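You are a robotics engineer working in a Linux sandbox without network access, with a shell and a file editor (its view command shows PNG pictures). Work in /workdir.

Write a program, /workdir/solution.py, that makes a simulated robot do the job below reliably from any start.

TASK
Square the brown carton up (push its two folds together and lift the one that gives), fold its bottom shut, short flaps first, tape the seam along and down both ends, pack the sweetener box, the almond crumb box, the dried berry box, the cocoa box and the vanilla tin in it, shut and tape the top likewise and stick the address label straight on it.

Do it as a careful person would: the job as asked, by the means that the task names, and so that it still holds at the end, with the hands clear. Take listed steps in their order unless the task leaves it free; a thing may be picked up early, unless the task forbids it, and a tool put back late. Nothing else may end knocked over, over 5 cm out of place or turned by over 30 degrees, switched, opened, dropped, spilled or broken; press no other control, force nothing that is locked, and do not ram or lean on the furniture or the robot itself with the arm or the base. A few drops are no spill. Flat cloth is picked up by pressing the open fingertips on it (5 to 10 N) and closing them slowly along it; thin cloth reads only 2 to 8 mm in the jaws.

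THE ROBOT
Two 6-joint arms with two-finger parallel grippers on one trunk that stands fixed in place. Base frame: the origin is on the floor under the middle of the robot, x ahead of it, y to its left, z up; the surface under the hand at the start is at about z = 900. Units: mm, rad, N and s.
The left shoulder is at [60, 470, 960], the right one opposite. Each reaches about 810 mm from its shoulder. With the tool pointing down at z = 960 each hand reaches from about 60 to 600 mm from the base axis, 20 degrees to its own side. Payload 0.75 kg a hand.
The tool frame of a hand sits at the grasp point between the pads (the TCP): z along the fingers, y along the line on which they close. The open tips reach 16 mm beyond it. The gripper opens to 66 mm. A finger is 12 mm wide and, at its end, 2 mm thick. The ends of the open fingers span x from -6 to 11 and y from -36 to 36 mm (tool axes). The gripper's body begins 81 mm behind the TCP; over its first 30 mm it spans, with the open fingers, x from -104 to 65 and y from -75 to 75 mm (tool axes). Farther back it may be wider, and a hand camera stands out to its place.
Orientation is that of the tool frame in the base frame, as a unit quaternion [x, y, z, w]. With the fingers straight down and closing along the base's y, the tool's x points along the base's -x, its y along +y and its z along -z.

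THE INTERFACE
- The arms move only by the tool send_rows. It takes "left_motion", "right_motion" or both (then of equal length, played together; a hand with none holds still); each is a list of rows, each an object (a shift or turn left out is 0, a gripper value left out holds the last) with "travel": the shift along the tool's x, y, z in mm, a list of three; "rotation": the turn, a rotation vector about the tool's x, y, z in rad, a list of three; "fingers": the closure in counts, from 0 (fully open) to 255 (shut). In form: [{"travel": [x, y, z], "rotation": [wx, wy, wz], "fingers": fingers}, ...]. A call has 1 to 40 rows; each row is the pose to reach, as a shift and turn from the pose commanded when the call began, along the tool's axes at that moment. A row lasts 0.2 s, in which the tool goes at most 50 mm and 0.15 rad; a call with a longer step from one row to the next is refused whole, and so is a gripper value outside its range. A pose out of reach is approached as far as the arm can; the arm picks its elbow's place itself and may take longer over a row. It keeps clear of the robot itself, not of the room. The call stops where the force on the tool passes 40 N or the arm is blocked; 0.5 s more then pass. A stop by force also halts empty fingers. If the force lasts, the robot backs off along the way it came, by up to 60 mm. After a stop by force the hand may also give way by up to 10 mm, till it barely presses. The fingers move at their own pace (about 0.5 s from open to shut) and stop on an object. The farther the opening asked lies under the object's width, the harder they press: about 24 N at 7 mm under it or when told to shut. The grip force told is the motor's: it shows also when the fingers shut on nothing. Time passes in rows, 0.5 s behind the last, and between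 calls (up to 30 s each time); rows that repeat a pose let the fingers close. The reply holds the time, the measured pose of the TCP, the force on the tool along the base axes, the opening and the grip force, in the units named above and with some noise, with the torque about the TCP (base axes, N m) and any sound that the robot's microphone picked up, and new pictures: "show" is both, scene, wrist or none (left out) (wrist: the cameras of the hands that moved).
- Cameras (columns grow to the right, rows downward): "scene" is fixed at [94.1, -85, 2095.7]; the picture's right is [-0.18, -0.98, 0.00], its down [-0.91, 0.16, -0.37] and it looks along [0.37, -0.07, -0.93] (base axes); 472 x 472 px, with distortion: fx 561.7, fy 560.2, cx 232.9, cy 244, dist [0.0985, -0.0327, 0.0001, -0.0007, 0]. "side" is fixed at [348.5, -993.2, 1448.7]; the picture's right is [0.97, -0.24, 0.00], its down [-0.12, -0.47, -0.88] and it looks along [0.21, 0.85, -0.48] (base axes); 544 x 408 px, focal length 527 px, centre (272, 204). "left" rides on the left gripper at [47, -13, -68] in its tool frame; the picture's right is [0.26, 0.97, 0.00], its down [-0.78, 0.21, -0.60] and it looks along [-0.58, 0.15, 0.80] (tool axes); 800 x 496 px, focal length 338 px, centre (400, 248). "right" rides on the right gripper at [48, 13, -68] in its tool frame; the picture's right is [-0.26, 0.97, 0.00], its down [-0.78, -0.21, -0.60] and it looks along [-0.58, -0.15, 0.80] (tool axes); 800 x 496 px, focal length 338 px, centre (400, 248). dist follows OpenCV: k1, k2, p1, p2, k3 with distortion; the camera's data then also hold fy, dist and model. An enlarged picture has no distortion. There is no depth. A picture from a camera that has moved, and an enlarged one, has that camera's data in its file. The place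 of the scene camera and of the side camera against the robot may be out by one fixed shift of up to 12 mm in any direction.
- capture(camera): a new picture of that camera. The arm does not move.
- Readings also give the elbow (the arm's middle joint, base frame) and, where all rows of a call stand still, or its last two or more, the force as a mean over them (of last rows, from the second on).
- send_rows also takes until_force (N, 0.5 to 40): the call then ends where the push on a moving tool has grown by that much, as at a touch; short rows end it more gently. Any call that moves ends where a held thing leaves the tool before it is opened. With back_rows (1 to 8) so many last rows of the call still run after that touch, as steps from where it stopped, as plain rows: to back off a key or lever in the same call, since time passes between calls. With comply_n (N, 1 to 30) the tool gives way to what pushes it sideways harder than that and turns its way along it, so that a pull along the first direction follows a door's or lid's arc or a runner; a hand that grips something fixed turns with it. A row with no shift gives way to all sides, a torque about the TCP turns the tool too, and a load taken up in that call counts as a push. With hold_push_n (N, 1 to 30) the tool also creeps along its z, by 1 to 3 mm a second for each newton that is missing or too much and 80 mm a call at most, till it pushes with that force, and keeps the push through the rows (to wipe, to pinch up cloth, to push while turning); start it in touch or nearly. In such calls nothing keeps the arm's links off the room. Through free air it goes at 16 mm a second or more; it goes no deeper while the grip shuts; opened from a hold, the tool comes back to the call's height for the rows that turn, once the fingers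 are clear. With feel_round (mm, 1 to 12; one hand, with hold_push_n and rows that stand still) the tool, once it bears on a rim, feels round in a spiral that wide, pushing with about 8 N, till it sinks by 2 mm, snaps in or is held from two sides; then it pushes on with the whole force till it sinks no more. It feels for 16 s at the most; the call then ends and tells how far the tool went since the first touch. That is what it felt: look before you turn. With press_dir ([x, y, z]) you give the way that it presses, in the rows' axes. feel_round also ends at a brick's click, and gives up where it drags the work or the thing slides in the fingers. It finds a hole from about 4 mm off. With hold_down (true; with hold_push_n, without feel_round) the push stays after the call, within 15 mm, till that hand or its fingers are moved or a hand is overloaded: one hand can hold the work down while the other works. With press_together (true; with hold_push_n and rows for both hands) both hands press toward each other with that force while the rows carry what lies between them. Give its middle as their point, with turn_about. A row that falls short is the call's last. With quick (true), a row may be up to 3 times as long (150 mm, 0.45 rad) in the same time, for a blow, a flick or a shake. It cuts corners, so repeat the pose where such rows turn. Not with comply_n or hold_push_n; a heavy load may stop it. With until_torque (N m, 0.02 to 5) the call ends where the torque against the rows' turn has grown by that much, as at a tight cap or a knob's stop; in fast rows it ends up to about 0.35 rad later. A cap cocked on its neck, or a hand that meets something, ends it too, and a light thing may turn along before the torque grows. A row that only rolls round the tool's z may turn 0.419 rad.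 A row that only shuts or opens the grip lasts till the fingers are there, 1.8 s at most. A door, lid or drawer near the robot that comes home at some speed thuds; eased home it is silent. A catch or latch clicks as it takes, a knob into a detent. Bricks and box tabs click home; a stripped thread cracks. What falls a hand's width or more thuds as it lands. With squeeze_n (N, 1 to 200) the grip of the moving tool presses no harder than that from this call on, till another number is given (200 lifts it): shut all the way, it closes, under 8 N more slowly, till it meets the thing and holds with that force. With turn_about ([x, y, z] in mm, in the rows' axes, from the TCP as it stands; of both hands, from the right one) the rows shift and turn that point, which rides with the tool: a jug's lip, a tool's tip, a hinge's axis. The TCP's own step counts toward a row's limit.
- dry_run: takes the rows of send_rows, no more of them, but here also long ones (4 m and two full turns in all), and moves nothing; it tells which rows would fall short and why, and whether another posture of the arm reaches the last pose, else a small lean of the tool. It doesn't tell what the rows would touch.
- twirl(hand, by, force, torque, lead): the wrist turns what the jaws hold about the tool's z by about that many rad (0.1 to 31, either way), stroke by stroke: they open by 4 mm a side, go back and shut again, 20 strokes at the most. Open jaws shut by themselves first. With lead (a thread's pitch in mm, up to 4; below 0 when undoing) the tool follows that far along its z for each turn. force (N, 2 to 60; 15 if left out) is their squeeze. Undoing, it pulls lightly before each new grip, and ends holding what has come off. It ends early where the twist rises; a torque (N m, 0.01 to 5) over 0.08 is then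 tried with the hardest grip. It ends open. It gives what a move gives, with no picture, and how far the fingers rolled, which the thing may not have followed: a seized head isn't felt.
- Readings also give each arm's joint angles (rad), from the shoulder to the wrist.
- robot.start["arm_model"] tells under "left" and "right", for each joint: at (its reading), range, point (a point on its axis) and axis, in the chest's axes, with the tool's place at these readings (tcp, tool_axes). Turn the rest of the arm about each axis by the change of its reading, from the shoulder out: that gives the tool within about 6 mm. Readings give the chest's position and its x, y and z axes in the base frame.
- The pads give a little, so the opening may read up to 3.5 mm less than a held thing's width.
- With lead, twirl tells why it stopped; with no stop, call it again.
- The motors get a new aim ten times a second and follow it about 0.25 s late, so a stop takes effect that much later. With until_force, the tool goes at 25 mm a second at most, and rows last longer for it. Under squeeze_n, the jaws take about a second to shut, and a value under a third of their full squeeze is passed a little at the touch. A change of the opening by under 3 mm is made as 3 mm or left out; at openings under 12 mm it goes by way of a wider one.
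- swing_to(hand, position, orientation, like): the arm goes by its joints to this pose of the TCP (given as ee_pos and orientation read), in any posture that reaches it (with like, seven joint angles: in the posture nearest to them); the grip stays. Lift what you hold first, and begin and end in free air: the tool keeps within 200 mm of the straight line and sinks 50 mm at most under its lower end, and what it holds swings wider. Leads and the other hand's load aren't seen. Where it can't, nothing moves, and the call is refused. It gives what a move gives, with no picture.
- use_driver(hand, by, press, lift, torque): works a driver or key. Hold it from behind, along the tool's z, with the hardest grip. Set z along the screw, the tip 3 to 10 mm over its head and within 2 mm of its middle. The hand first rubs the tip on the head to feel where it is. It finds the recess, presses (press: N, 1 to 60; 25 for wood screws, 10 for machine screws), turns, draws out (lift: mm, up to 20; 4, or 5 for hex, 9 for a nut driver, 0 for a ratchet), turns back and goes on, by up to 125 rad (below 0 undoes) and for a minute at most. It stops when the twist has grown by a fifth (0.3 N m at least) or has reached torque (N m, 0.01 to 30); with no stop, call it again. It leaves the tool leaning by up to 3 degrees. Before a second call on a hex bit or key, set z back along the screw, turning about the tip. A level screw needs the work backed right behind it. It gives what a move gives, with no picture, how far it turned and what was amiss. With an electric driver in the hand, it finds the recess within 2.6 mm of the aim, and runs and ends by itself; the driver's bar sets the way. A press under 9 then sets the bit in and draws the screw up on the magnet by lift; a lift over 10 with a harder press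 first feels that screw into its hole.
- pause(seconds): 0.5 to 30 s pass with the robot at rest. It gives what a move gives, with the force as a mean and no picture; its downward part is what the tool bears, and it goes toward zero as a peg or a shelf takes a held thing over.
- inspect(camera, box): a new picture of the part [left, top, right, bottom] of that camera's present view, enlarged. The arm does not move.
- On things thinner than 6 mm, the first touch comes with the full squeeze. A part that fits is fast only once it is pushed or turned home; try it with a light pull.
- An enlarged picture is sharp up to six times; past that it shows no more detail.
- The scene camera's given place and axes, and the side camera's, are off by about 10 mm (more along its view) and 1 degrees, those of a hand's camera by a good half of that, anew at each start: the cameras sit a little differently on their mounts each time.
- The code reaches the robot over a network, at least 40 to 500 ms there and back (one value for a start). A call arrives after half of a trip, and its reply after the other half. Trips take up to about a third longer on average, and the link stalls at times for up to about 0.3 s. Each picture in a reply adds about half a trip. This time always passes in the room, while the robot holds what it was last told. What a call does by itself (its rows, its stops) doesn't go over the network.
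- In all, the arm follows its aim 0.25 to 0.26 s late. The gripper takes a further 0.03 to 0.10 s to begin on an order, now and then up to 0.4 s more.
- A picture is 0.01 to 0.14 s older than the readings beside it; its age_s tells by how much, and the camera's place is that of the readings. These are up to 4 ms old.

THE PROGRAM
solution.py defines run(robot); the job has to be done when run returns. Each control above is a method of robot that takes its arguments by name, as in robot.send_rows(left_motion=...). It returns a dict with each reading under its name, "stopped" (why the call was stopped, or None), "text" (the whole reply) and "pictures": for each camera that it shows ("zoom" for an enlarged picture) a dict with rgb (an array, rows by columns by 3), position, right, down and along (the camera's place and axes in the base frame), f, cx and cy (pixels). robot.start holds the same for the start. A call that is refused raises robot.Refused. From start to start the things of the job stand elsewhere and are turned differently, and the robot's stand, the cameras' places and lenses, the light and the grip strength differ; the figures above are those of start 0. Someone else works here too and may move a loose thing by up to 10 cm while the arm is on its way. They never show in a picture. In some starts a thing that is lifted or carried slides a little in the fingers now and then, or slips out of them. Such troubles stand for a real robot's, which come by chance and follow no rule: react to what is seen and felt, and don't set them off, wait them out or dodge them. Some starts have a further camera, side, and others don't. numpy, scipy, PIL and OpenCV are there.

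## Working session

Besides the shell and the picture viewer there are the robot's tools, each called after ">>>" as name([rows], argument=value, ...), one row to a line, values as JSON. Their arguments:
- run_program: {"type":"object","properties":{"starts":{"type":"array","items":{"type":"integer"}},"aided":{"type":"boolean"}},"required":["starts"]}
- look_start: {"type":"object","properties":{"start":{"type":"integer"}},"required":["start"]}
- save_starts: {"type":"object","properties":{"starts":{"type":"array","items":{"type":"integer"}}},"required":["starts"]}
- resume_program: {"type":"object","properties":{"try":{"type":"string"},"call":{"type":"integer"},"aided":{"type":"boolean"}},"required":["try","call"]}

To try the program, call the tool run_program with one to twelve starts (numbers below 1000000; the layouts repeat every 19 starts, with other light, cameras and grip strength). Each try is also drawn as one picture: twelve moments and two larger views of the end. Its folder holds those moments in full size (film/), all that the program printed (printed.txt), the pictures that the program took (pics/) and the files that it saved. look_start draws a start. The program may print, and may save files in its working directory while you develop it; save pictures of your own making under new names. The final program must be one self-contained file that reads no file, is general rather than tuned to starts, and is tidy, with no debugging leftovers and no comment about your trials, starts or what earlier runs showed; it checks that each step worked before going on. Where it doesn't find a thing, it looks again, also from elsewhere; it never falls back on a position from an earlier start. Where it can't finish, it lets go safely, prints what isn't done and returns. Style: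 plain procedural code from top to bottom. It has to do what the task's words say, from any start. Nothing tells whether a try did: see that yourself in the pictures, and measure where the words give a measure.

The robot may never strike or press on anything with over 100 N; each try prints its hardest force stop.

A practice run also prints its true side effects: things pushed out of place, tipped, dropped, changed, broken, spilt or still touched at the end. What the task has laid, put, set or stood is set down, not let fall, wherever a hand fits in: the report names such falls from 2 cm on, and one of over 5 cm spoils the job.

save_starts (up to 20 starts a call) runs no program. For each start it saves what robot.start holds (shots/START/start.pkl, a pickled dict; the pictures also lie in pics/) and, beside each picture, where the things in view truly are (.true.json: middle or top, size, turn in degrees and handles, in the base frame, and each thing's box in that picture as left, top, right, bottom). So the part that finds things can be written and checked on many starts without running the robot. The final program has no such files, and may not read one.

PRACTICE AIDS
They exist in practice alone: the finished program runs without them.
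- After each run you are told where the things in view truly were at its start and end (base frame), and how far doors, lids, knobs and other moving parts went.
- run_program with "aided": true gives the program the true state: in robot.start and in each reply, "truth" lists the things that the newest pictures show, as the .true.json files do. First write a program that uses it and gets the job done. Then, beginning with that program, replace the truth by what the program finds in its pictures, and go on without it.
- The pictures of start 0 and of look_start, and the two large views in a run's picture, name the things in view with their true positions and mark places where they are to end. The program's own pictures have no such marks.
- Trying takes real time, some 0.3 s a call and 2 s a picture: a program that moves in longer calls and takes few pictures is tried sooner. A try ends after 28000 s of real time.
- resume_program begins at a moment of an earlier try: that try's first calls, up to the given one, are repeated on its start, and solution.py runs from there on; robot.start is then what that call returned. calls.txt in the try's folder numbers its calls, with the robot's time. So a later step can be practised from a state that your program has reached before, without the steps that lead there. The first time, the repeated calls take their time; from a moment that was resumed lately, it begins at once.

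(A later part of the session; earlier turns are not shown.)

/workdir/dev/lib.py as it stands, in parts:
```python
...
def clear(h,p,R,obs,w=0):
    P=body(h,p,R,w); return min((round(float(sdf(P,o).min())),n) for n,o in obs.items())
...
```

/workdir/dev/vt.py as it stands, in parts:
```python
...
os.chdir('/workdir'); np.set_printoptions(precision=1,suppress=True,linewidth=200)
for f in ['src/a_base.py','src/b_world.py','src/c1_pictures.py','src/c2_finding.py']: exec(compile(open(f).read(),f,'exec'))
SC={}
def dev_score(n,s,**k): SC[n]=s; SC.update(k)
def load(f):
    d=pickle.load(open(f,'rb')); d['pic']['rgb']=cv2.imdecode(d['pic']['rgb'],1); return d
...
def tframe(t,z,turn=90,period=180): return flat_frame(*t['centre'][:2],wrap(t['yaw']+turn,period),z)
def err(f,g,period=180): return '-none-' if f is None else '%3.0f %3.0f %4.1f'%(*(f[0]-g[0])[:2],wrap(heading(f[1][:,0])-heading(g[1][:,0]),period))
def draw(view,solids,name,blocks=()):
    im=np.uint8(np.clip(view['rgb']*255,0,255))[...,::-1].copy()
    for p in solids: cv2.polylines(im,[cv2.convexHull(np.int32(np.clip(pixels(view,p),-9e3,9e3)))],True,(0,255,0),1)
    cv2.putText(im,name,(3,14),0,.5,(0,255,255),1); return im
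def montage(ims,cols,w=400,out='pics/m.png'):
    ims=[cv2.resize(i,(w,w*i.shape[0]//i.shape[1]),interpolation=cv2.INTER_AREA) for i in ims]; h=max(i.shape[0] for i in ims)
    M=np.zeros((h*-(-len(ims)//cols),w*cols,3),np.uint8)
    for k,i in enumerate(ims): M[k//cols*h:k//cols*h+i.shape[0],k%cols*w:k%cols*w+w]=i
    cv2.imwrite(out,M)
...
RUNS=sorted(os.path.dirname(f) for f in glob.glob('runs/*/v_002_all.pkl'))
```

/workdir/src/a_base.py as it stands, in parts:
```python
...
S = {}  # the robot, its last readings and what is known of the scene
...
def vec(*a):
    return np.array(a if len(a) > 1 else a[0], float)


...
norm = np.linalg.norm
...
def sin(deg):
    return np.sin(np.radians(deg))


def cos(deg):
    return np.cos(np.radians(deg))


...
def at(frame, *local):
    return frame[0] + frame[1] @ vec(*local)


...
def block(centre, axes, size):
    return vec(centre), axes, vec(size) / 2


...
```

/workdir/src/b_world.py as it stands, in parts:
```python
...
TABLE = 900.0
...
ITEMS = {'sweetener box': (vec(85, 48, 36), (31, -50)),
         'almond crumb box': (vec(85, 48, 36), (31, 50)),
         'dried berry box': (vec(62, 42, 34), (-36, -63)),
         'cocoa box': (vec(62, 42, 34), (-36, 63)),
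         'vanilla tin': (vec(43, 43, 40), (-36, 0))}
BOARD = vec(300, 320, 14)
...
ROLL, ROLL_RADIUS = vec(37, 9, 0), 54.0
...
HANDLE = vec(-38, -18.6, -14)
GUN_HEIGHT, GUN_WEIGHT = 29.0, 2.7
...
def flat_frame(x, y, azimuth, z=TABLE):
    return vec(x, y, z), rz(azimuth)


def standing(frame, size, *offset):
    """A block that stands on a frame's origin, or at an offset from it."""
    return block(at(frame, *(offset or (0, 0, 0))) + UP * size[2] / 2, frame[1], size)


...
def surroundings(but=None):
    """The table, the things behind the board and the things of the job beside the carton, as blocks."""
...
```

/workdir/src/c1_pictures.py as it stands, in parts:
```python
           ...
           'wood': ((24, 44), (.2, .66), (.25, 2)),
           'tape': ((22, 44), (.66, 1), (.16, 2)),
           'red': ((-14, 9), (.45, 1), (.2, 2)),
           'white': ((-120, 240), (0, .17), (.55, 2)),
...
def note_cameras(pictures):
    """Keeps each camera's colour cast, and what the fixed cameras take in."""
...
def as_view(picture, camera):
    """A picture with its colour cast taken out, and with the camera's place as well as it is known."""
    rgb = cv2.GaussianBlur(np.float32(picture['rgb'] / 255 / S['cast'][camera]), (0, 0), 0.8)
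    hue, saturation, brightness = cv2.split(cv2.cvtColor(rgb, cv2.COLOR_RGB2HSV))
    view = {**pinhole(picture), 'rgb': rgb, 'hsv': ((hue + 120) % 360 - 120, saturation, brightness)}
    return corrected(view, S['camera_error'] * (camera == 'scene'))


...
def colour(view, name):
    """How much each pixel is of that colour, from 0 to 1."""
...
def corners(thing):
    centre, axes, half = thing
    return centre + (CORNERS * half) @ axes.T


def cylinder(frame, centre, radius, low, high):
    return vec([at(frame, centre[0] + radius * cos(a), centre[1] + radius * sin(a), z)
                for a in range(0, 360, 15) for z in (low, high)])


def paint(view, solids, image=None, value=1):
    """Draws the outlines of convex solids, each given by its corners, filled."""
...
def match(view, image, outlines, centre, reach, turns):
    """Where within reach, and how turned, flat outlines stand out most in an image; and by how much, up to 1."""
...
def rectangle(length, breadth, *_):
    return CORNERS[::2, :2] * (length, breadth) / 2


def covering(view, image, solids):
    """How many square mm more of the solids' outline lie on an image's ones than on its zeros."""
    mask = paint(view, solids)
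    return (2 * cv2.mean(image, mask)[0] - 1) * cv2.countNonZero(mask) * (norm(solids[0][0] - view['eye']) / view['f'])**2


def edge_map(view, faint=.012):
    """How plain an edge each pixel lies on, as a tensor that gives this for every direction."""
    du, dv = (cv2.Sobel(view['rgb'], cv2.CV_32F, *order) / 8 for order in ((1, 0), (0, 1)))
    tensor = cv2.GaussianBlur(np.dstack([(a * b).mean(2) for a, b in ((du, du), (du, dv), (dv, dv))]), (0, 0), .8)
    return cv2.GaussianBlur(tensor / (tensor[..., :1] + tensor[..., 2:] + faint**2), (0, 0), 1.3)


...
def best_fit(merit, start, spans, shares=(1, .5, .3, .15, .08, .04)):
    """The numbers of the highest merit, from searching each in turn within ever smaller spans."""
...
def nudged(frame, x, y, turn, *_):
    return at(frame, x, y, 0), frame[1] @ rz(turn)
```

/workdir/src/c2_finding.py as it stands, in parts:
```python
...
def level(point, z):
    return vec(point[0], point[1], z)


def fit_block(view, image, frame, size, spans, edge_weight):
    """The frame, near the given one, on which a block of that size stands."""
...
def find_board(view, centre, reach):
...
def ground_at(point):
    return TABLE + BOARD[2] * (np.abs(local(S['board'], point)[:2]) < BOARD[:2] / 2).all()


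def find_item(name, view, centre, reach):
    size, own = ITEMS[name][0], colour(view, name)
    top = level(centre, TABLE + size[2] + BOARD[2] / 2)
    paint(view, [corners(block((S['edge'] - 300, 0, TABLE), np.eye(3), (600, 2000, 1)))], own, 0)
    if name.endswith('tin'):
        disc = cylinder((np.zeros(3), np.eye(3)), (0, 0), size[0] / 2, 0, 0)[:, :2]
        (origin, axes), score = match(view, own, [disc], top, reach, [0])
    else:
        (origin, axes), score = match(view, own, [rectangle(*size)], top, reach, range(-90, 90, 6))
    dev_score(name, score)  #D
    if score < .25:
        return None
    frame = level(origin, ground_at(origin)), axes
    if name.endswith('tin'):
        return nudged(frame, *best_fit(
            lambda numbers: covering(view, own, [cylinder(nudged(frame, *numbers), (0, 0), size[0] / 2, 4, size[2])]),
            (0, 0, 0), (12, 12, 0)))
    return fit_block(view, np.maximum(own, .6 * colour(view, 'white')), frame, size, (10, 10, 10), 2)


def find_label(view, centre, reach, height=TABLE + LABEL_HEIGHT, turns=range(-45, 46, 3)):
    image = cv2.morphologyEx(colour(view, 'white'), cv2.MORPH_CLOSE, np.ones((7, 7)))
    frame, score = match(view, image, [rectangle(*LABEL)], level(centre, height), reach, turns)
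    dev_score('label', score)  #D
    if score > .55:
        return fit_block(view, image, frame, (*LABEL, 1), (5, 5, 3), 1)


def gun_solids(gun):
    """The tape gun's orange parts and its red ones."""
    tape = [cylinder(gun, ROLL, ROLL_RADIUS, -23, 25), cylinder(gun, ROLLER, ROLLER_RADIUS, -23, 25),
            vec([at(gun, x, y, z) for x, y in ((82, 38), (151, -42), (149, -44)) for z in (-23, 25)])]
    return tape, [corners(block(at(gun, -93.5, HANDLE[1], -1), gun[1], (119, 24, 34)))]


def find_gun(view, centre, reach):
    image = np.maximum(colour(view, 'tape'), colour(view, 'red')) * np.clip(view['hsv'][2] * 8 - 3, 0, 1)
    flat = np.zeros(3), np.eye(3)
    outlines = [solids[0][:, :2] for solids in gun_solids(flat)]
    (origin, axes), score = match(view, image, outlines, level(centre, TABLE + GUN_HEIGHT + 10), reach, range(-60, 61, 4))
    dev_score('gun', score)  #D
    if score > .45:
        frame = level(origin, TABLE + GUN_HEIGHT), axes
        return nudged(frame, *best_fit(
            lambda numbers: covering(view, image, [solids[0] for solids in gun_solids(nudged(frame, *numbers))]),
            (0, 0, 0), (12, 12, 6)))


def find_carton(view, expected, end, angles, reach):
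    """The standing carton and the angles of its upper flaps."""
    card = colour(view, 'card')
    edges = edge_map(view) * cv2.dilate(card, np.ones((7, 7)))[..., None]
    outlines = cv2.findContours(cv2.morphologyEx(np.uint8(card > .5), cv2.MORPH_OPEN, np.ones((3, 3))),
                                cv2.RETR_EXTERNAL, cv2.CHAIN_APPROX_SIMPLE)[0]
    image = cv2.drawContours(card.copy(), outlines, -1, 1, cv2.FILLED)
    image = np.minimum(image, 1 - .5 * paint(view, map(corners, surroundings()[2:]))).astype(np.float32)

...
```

View /workdir/pics/m.png

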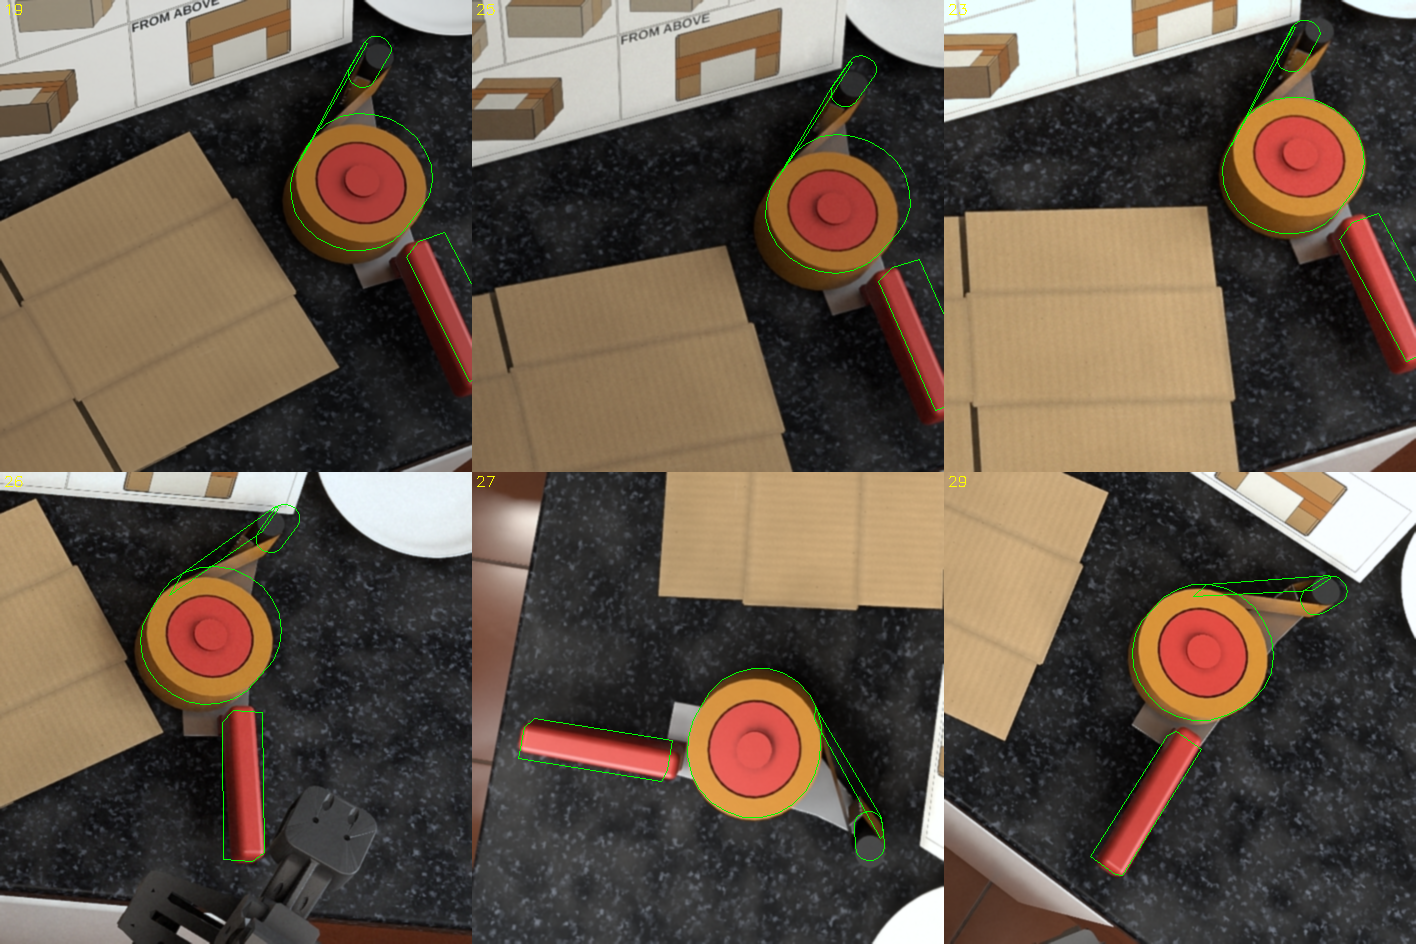

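```bash
cd /workdir; python3 - <<'E'
import re
s=open('src/c2_finding.py').read()
a=s.index('def find_item'); b=s.index('def find_label')
s=s[:a]+'''def filled(image):
    """An image of ones and zeros with the holes in its patches of ones filled."""
    outlines = cv2.findContours(cv2.morphologyEx(np.uint8(image > .5), cv2.MORPH_OPEN, np.ones((3, 3))),
                                cv2.RETR_EXTERNAL, cv2.CHAIN_APPROX_SIMPLE)[0]
    return cv2.drawContours(np.float32(image), outlines, -1, 1, cv2.FILLED)


def box_image(view, name, centre):
    """The pixels of a box's colour, and those of the white field between them."""
    own = cv2.morphologyEx(colour(view, name), cv2.MORPH_OPEN, np.ones((3, 3)))
    paint(view, [corners(block((S['edge'] - 300, 0, TABLE), np.eye(3), (600, 2000, 1)))], own, 0)
    span = int(ITEMS[name][0][0] / 2 * view['f'] / norm(centre - view['eye']))
    return np.maximum(own, .9 * cv2.morphologyEx(own, cv2.MORPH_CLOSE, np.ones((span, span))))


def find_box(name, view, centre, reach):
    size, image = ITEMS[name][0], box_image(view, name, centre)
    top = level(centre, TABLE + size[2] + BOARD[2] / 2)
    origin = match(view, image, [rectangle(size[1], size[1])], top, reach, [0])[0][0]
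    frame = level(origin, ground_at(origin)), np.eye(3)

    def merit(numbers):
        return covering(view, image, [corners(standing(nudged(frame, *numbers), size))])

    fits = [best_fit(merit, (0, 0, turn), (size[0] / 2, size[0] / 2, 30), (.9, .4, .2)) for turn in (-60, 0, 60)]
    frame = fit_block(view, image, nudged(frame, *max(fits, key=merit)), size, (6, 6, 8), 2)
    score = standing_out(view, image, [corners(standing(frame, size))])
    dev_score(name, score)  #D
    if score > .55:
        return level(frame[0], ground_at(frame[0])), frame[1]


def find_tin(name, view, centre, reach):
    size, image = ITEMS[name][0], colour(view, name)
    paint(view, [corners(thing) for thing in surroundings(name)[1:2] + surroundings(name)[3:]], image, .3)
    paint(view, [corners(block((S['edge'] - 300, 0, TABLE), np.eye(3), (600, 2000, 1)))], image, .3)
    disc = cylinder((np.zeros(3), np.eye(3)), (0, 0), size[0] / 2, 0, 0)[:, :2]
    (origin, axes), score = match(view, image, [disc], level(centre, TABLE + size[2] + BOARD[2] / 2), reach, [0])
    dev_score(name, score)  #D
    if score > .6:
        frame = level(origin, ground_at(origin)), axes
        return nudged(frame, *best_fit(
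            lambda numbers: covering(view, image, [cylinder(nudged(frame, *numbers), (0, 0), size[0] / 2, 28, size[2])]),
            (0, 0, 0), (12, 12, 0)))


def find_item(name, view, centre, reach):
    return (find_tin if name.endswith('tin') else find_box)(name, view, centre, reach)


'''+s[b:]
a=s.index('def gun_solids'); b=s.index('def find_carton')
s=s[:a]+'''def gun_solids(gun):
    """The tape gun's roll, the red hub in it and the red handle."""
    bar = [at(gun, x, HANDLE[1] + 12 * cos(a), 17 * sin(a)) for x in (-153, -30) for a in range(0, 360, 30)]
    return cylinder(gun, ROLL, ROLL_RADIUS, -24, 24), cylinder(gun, ROLL, 37, 25, 25), vec(bar)


def find_gun(view, centre, reach):
    red = colour(view, 'red')
    paint(view, [corners(block((S['edge'] - 320, 0, TABLE), np.eye(3), (600, 2000, 1)))], red, .3)
    both = np.maximum(colour(view, 'tape'), red)
    outlines = [solid[:, :2] for solid in gun_solids((np.zeros(3), np.eye(3)))[1:]]
    (origin, axes), score = match(view, red, outlines, level(centre, TABLE + GUN_HEIGHT + 18), reach, range(-60, 61, 4))
    frame = level(origin, TABLE + GUN_HEIGHT), axes

    def merit(numbers):
        solids = gun_solids(nudged(frame, *numbers))
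        return covering(view, both, solids[:1]) / 2 + covering(view, red, solids[1:])

    dev_score('gun', score)  #D
    if score > .5:
        return nudged(frame, *best_fit(merit, (0, 0, 0), (10, 10, 6)))


'''+s[b:]
open('src/c2_finding.py','w').write(s)
s=open('src/c1_pictures.py').read()
s=s.replace('''def edge_map(''','''def standing_out(view, image, solids):
    """By how much an image is higher within the solids' outline than round it."""
    mask = paint(view, solids)
    band = cv2.dilate(mask, np.ones((21, 21))) - cv2.dilate(mask, np.ones((5, 5)))
    return cv2.mean(image, mask)[0] - cv2.mean(image, band)[0]


def edge_map(''').replace("'tape': ((22, 44), (.66, 1), (.16, 2))","'tape': ((22, 44), (.66, 1), (.1, 2))").replace("'red': ((-14, 9), (.45, 1), (.2, 2))","'red': ((-14, 9), (.4, 1), (.12, 2))")
open('src/c1_pictures.py','w').write(s)
E
cat > dev/vt1.py <<'E'
exec(open('/workdir/dev/vt.py').read())
ims=[]; seen=set()
for run in RUNS[::-1]:
    st=run.split('start')[1]
    if st in seen or not glob.glob(run+'/v_*_board.pkl'): continue
    seen.add(st); S.clear(); a=load(run+'/v_002_all.pkl'); note_cameras({'scene':a['pic']}); tr=a['truth']
    v=as_view(load(sorted(glob.glob(run+'/v_*_board.pkl'))[0])['pic'],'scene'); s=tframe(tr['sweetener box'],914); S['edge']=330 if s[0][0]>590 else 280; S['edge']-=15
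    t0=time.time(); S['board']=find_board(v,at(s,-90,45,0),80); S['label']=find_label(v,vec(tr['address label']['centre']),80); S['gun']=flat_frame(500,-600,0,929)
    off=(S['label'][0]-vec(tr['address label']['centre']))*(1,1,0); o=''; sol=[]
    for n,(size,_) in ITEMS.items():
        S[n]=f=find_item(n,v,S['board'][0],200); g=tframe(tr[n],0); o+=' | %.2f %s'%(SC[n],err(f and (f[0]-off,f[1]),g))
        if f: sol.append(corners(standing(f,size)) if 'tin' not in n else cylinder(f,(0,0),21.5,0,40))
        else: del S[n]
    ims.append(draw(v,sol,st))
    v=as_view(load(sorted(glob.glob(run+'/v_*_gun.pkl'))[0])['pic'],'scene'); t=tr['red tape gun']; f=find_gun(v,vec(t['centre']),120)
    print(st,o,'| gun %.2f'%SC['gun'],err(f and (f[0]-off,f[1]),flat_frame(*t['centre'][:2],t['yaw']),360),'%.1fs'%(time.time()-t0))
    ims.append(draw(v,gun_solids(f) if f else [],st))
montage(ims,7,260)
E
python3 dev/vt1.py
```

```text
29  | 0.78   1   1 -2.4 | 0.88   2   3  0.0 | 0.76   2   1 -1.1 | 0.30 -none- | 0.72   2   1  0.0 | gun 0.91   4   9  0.5 0.9s
27  | 0.83  -2  -0 -3.7 | 0.95  -3  -1 -0.5 | 0.73  -3   1  0.1 | 0.40 -none- | 0.76  -4   1  1.0 | gun 0.90 -11  -2 -0.8 1.1s
26  | 0.83  -1   2  0.9 | 0.86  -4   3 -0.5 | 0.68   3   4  3.9 | 0.69   2   3  0.0 | 0.76  -2   2  0.0 | gun 0.89 -13  15 -1.2 0.9s
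25  | 0.87  -0   3  1.2 | 0.86   0   3  0.2 | 0.79   3   2  0.8 | 0.79   3   1 -0.6 | 0.86   2   3  0.0 | gun 0.81   2   8 -0.5 1.1s
23  | 0.92   5  -2  0.6 | 0.90   7  -4 -1.4 | 0.77  -1  -4  0.7 | 0.76  -2  -1  0.8 | 0.79   0  -5  0.0 | gun 0.86   9 -18 -0.6 1.0s
19  | 0.90   1  -0  0.2 | 0.89   1  -1  0.6 | 0.82   0   0  1.6 | 0.82   0  -0 -0.3 | 0.85  -0  -1  0.0 | gun 0.84  -1  -5 -0.4 1.0s
33  | 0.88   0   0 -2.1 | 0.93   0  -1 -0.2 | 0.76  -1  -0  1.4 | 0.78  -1   1 -0.4 | 0.92  -1  -1  0.0 | gun 0.90  -2  -3 -0.6 1.0s
7  | 0.85  -3   2 -1.0 | 0.91  -3   2 -1.0 | 0.79  -0   3 -2.8 | 0.79   0   2 -1.9 | 0.93  -1   3  0.0 | gun 0.85  -8  11 -0.2 1.0s
6  | 0.78   2   2  0.7 | 0.85   3   2  0.6 | 0.71   2  -0 -1.9 | 0.33 -none- | 0.74   2   1  0.0 | gun 0.92   9   1  0.2 1.0s
15  | 0.90  -1   0  0.3 | 0.93  -1   0  0.0 | 0.76  -3   2  0.2 | 0.77  -2   1  1.5 | 0.90  -2  -1  0.0 | gun 0.88  -2  -1 -0.5 1.0s
10  | 0.79   3   1  0.2 | 0.90   4  -0  0.9 | 0.75   1  -3 -0.9 | 0.29 -none- | 0.70   2  -3  0.0 | gun 0.91   9  -3  1.2 0.9s
0  | 0.85   2   3  1.4 | 0.86   2   4  1.2 | 0.74   4   0  1.8 | 0.77   2  -2  1.8 | 0.80   4   1  0.0 | gun 0.88  11  11  1.3 1.2s
1  | 0.90   3  -3  1.2 | 0.92   5  -6  0.5 | 0.78  -3  -4  0.0 | 0.78  -4  -3 -0.5 | 0.68  -2  -7  0.0 | gun 0.91   9 -24  0.5 1.6s
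```

View /workdir/pics/m.png

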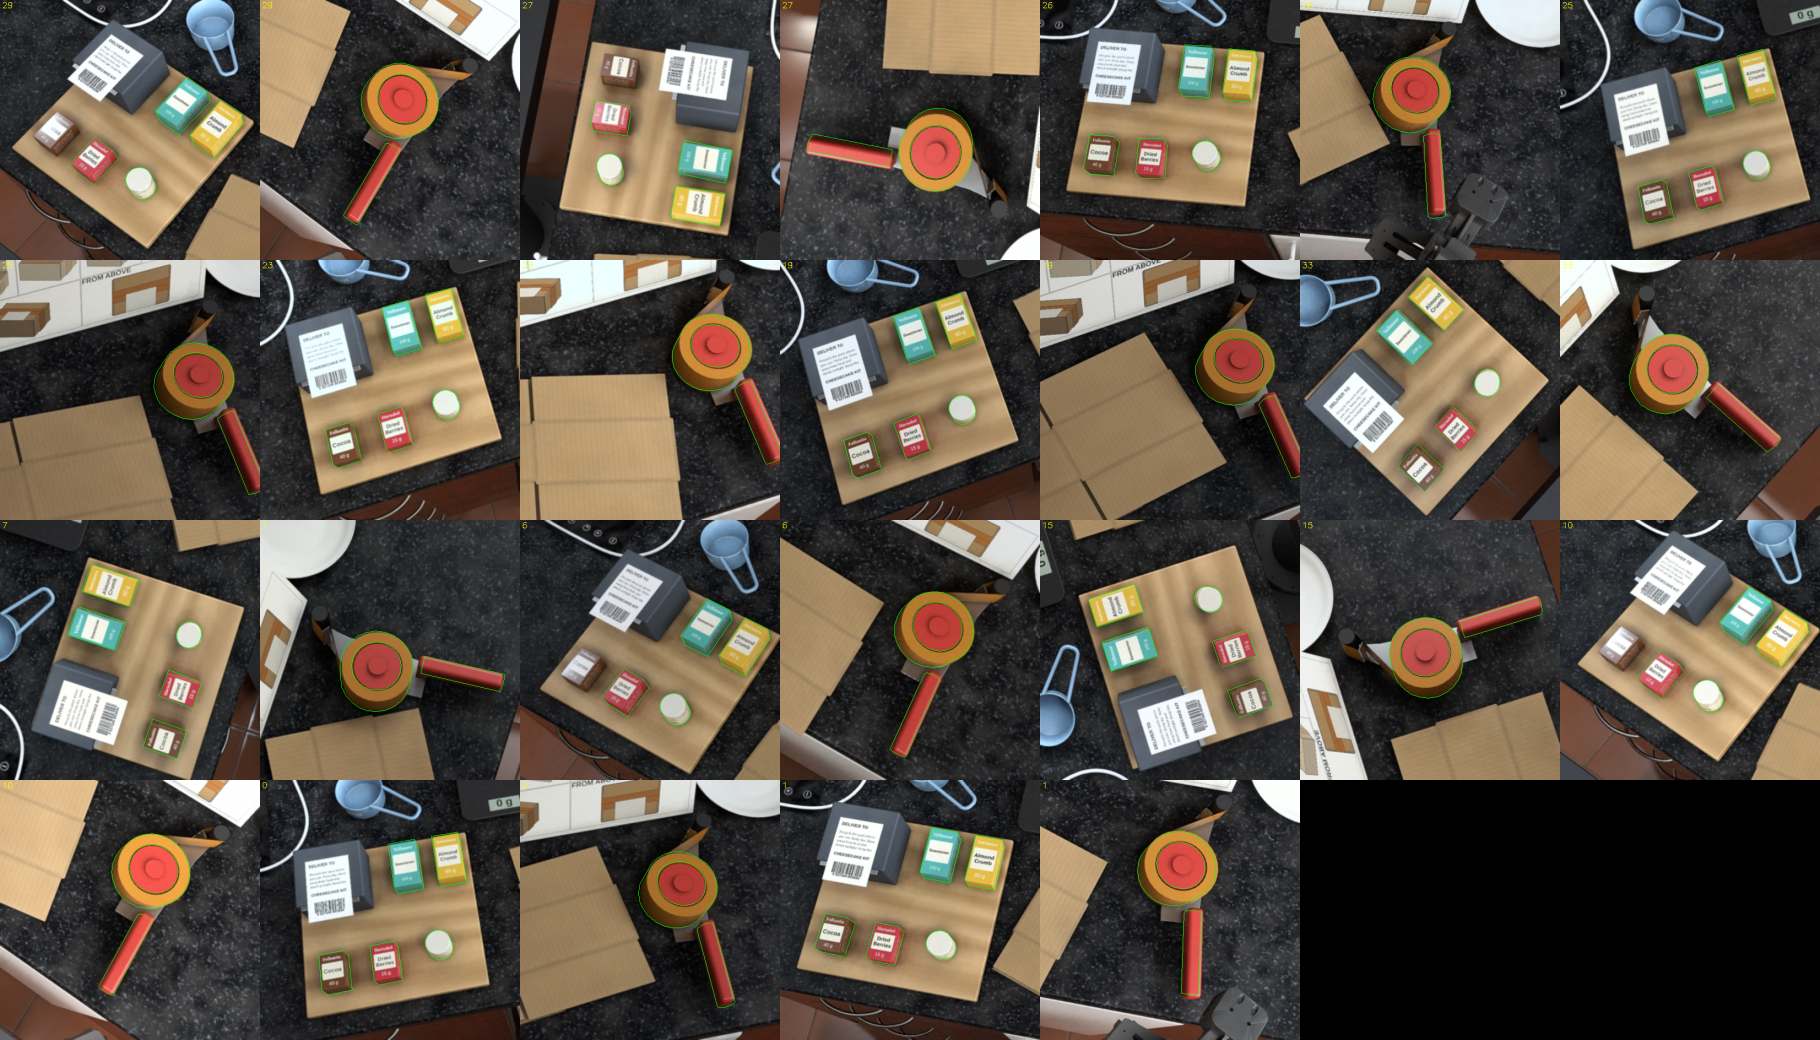

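```bash
cd /workdir; python3 - <<'E'
s=open('src/c2_finding.py').read()
a=s.index('def box_image'); b=s.index('def find_box')
s=s[:a]+'''def box_image(view, name, centre):
    """The pixels of a box's colour, with its white field and the glare on it."""
    own = cv2.morphologyEx(colour(view, name), cv2.MORPH_OPEN, np.ones((3, 3)))
    paint(view, [corners(block((S['edge'] - 300, 0, TABLE), np.eye(3), (600, 2000, 1)))], own, 0)
    span = np.ones((int(ITEMS[name][0][0] * .8 * view['f'] / norm(centre - view['eye'])),) * 2)
    image = np.maximum(own, .8 * np.minimum(colour(view, 'pale'), cv2.dilate(own, span)))
    return np.maximum(image, .8 * cv2.morphologyEx(image, cv2.MORPH_CLOSE, span[::5, ::5]))


'''+s[b:]
s=s.replace("""    origin = match(view, image, [rectangle(size[1], size[1])], top, reach, [0])[0][0]
""","""    origin = match(view, image, [rectangle(size[1], size[1])], top, reach, [0])[0][0]
""")
open('src/c2_finding.py','w').write(s)
s=open('src/c1_pictures.py').read()
s=s.replace("""           'dark':""","""           'pale': ((-120, 240), (0, .24), (.45, 2)),
           'dark':""")
open('src/c1_pictures.py','w').write(s)
E
python3 dev/vt1.py
```

```text
29  | 0.81   0   2 -0.3 | 0.85   0   3  0.2 | 0.79   2   1 -2.4 | 0.70   2   0 -2.8 | 0.72   2   1  0.0 | gun 0.91   4   9  0.5 1.0s
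27  | 0.81  -2  -1 -0.6 | 0.90  -3  -1 -0.5 | 0.71  -3   1  1.2 | 0.40 -none- | 0.76  -4   1  1.0 | gun 0.90 -11  -2 -0.8 1.0s
26  | 0.81  -1   2  0.4 | 0.79  -3   3  0.0 | 0.66   2   3 -0.5 | 0.72   2   2 -0.5 | 0.76  -2   2  0.0 | gun 0.89 -13  15 -1.2 1.3s
25  | 0.87   0   2  0.2 | 0.82   0   3  0.0 | 0.75   3   2  0.8 | 0.75   3   1 -0.6 | 0.86   2   3  0.0 | gun 0.81   2   8 -0.5 1.1s
23  | 0.90   5  -3  0.6 | 0.84   7  -4  1.8 | 0.74  -1  -4  0.7 | 0.75  -2  -2  1.4 | 0.79   0  -5  0.0 | gun 0.86   9 -18 -0.6 1.0s
19  | 0.90   2  -1 -0.2 | 0.85   2  -1  0.6 | 0.78   0   0  1.6 | 0.77   0  -0 -0.3 | 0.85  -0  -1  0.0 | gun 0.84  -1  -5 -0.4 1.0s
33  | 0.88   0  -1  0.3 | 0.88  -0  -1 -0.4 | 0.76  -2   0 -1.8 | 0.78  -1   1 -1.8 | 0.92  -1  -1  0.0 | gun 0.90  -2  -3 -0.6 1.0s
7  | 0.87  -3   2 -1.2 | 0.87  -3   3 -0.7 | 0.76  -0   3 -2.5 | 0.76   0   2 -1.9 | 0.93  -1   3  0.0 | gun 0.85  -8  11 -0.2 1.0s
6  | 0.77   2   2 -0.2 | 0.86   3   2  0.4 | 0.73   2  -0 -1.6 | 0.67   1  -3 -5.5 | 0.74   2   1  0.0 | gun 0.92   9   1  0.2 1.0s
15  | 0.87  -1  -0  0.3 | 0.87  -1  -1  0.0 | 0.75  -2   1  0.0 | 0.76  -2   2  0.0 | 0.90  -2  -1  0.0 | gun 0.88  -2  -1 -0.5 1.0s
10  | 0.82   3   1  1.3 | 0.88   5   1  0.0 | 0.77   1  -3 -1.0 | 0.71   0  -5 -3.1 | 0.70   2  -3  0.0 | gun 0.91   9  -3  1.2 1.0s
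0  | 0.86   2   2  1.3 | 0.82   2   4  1.0 | 0.70   4   0  1.8 | 0.74   3  -1  2.0 | 0.80   4   1  0.0 | gun 0.88  11  11  1.3 1.4s
1  | 0.86   4  -3  1.1 | 0.87   5  -6  0.0 | 0.77  -3  -5  0.1 | 0.81  -4  -3 -0.2 | 0.68  -2  -7  0.0 | gun 0.91   9 -24  0.5 1.1s
```

```bash
cd /workdir; cat > dev/c8.py <<'E'
exec(open('/workdir/dev/vt.py').read())
ims=[]
for s in(27,29):
    run='runs/088_start%d'%s; S.clear(); a=load(run+'/v_002_all.pkl'); note_cameras({'scene':a['pic']}); S['edge']=265
    v=as_view(load(run+'/v_003_board.pkl')['pic'],'scene'); c=vec(a['truth']['cocoa box']['centre'])
    ims+=[draw(v,[],str(s)),np.uint8(np.dstack([box_image(v,'cocoa box',c),colour(v,'cocoa box'),colour(v,'pale')])*255)]
montage(ims,4,472)
E
python3 dev/c8.py
```

```text
(no output)
```

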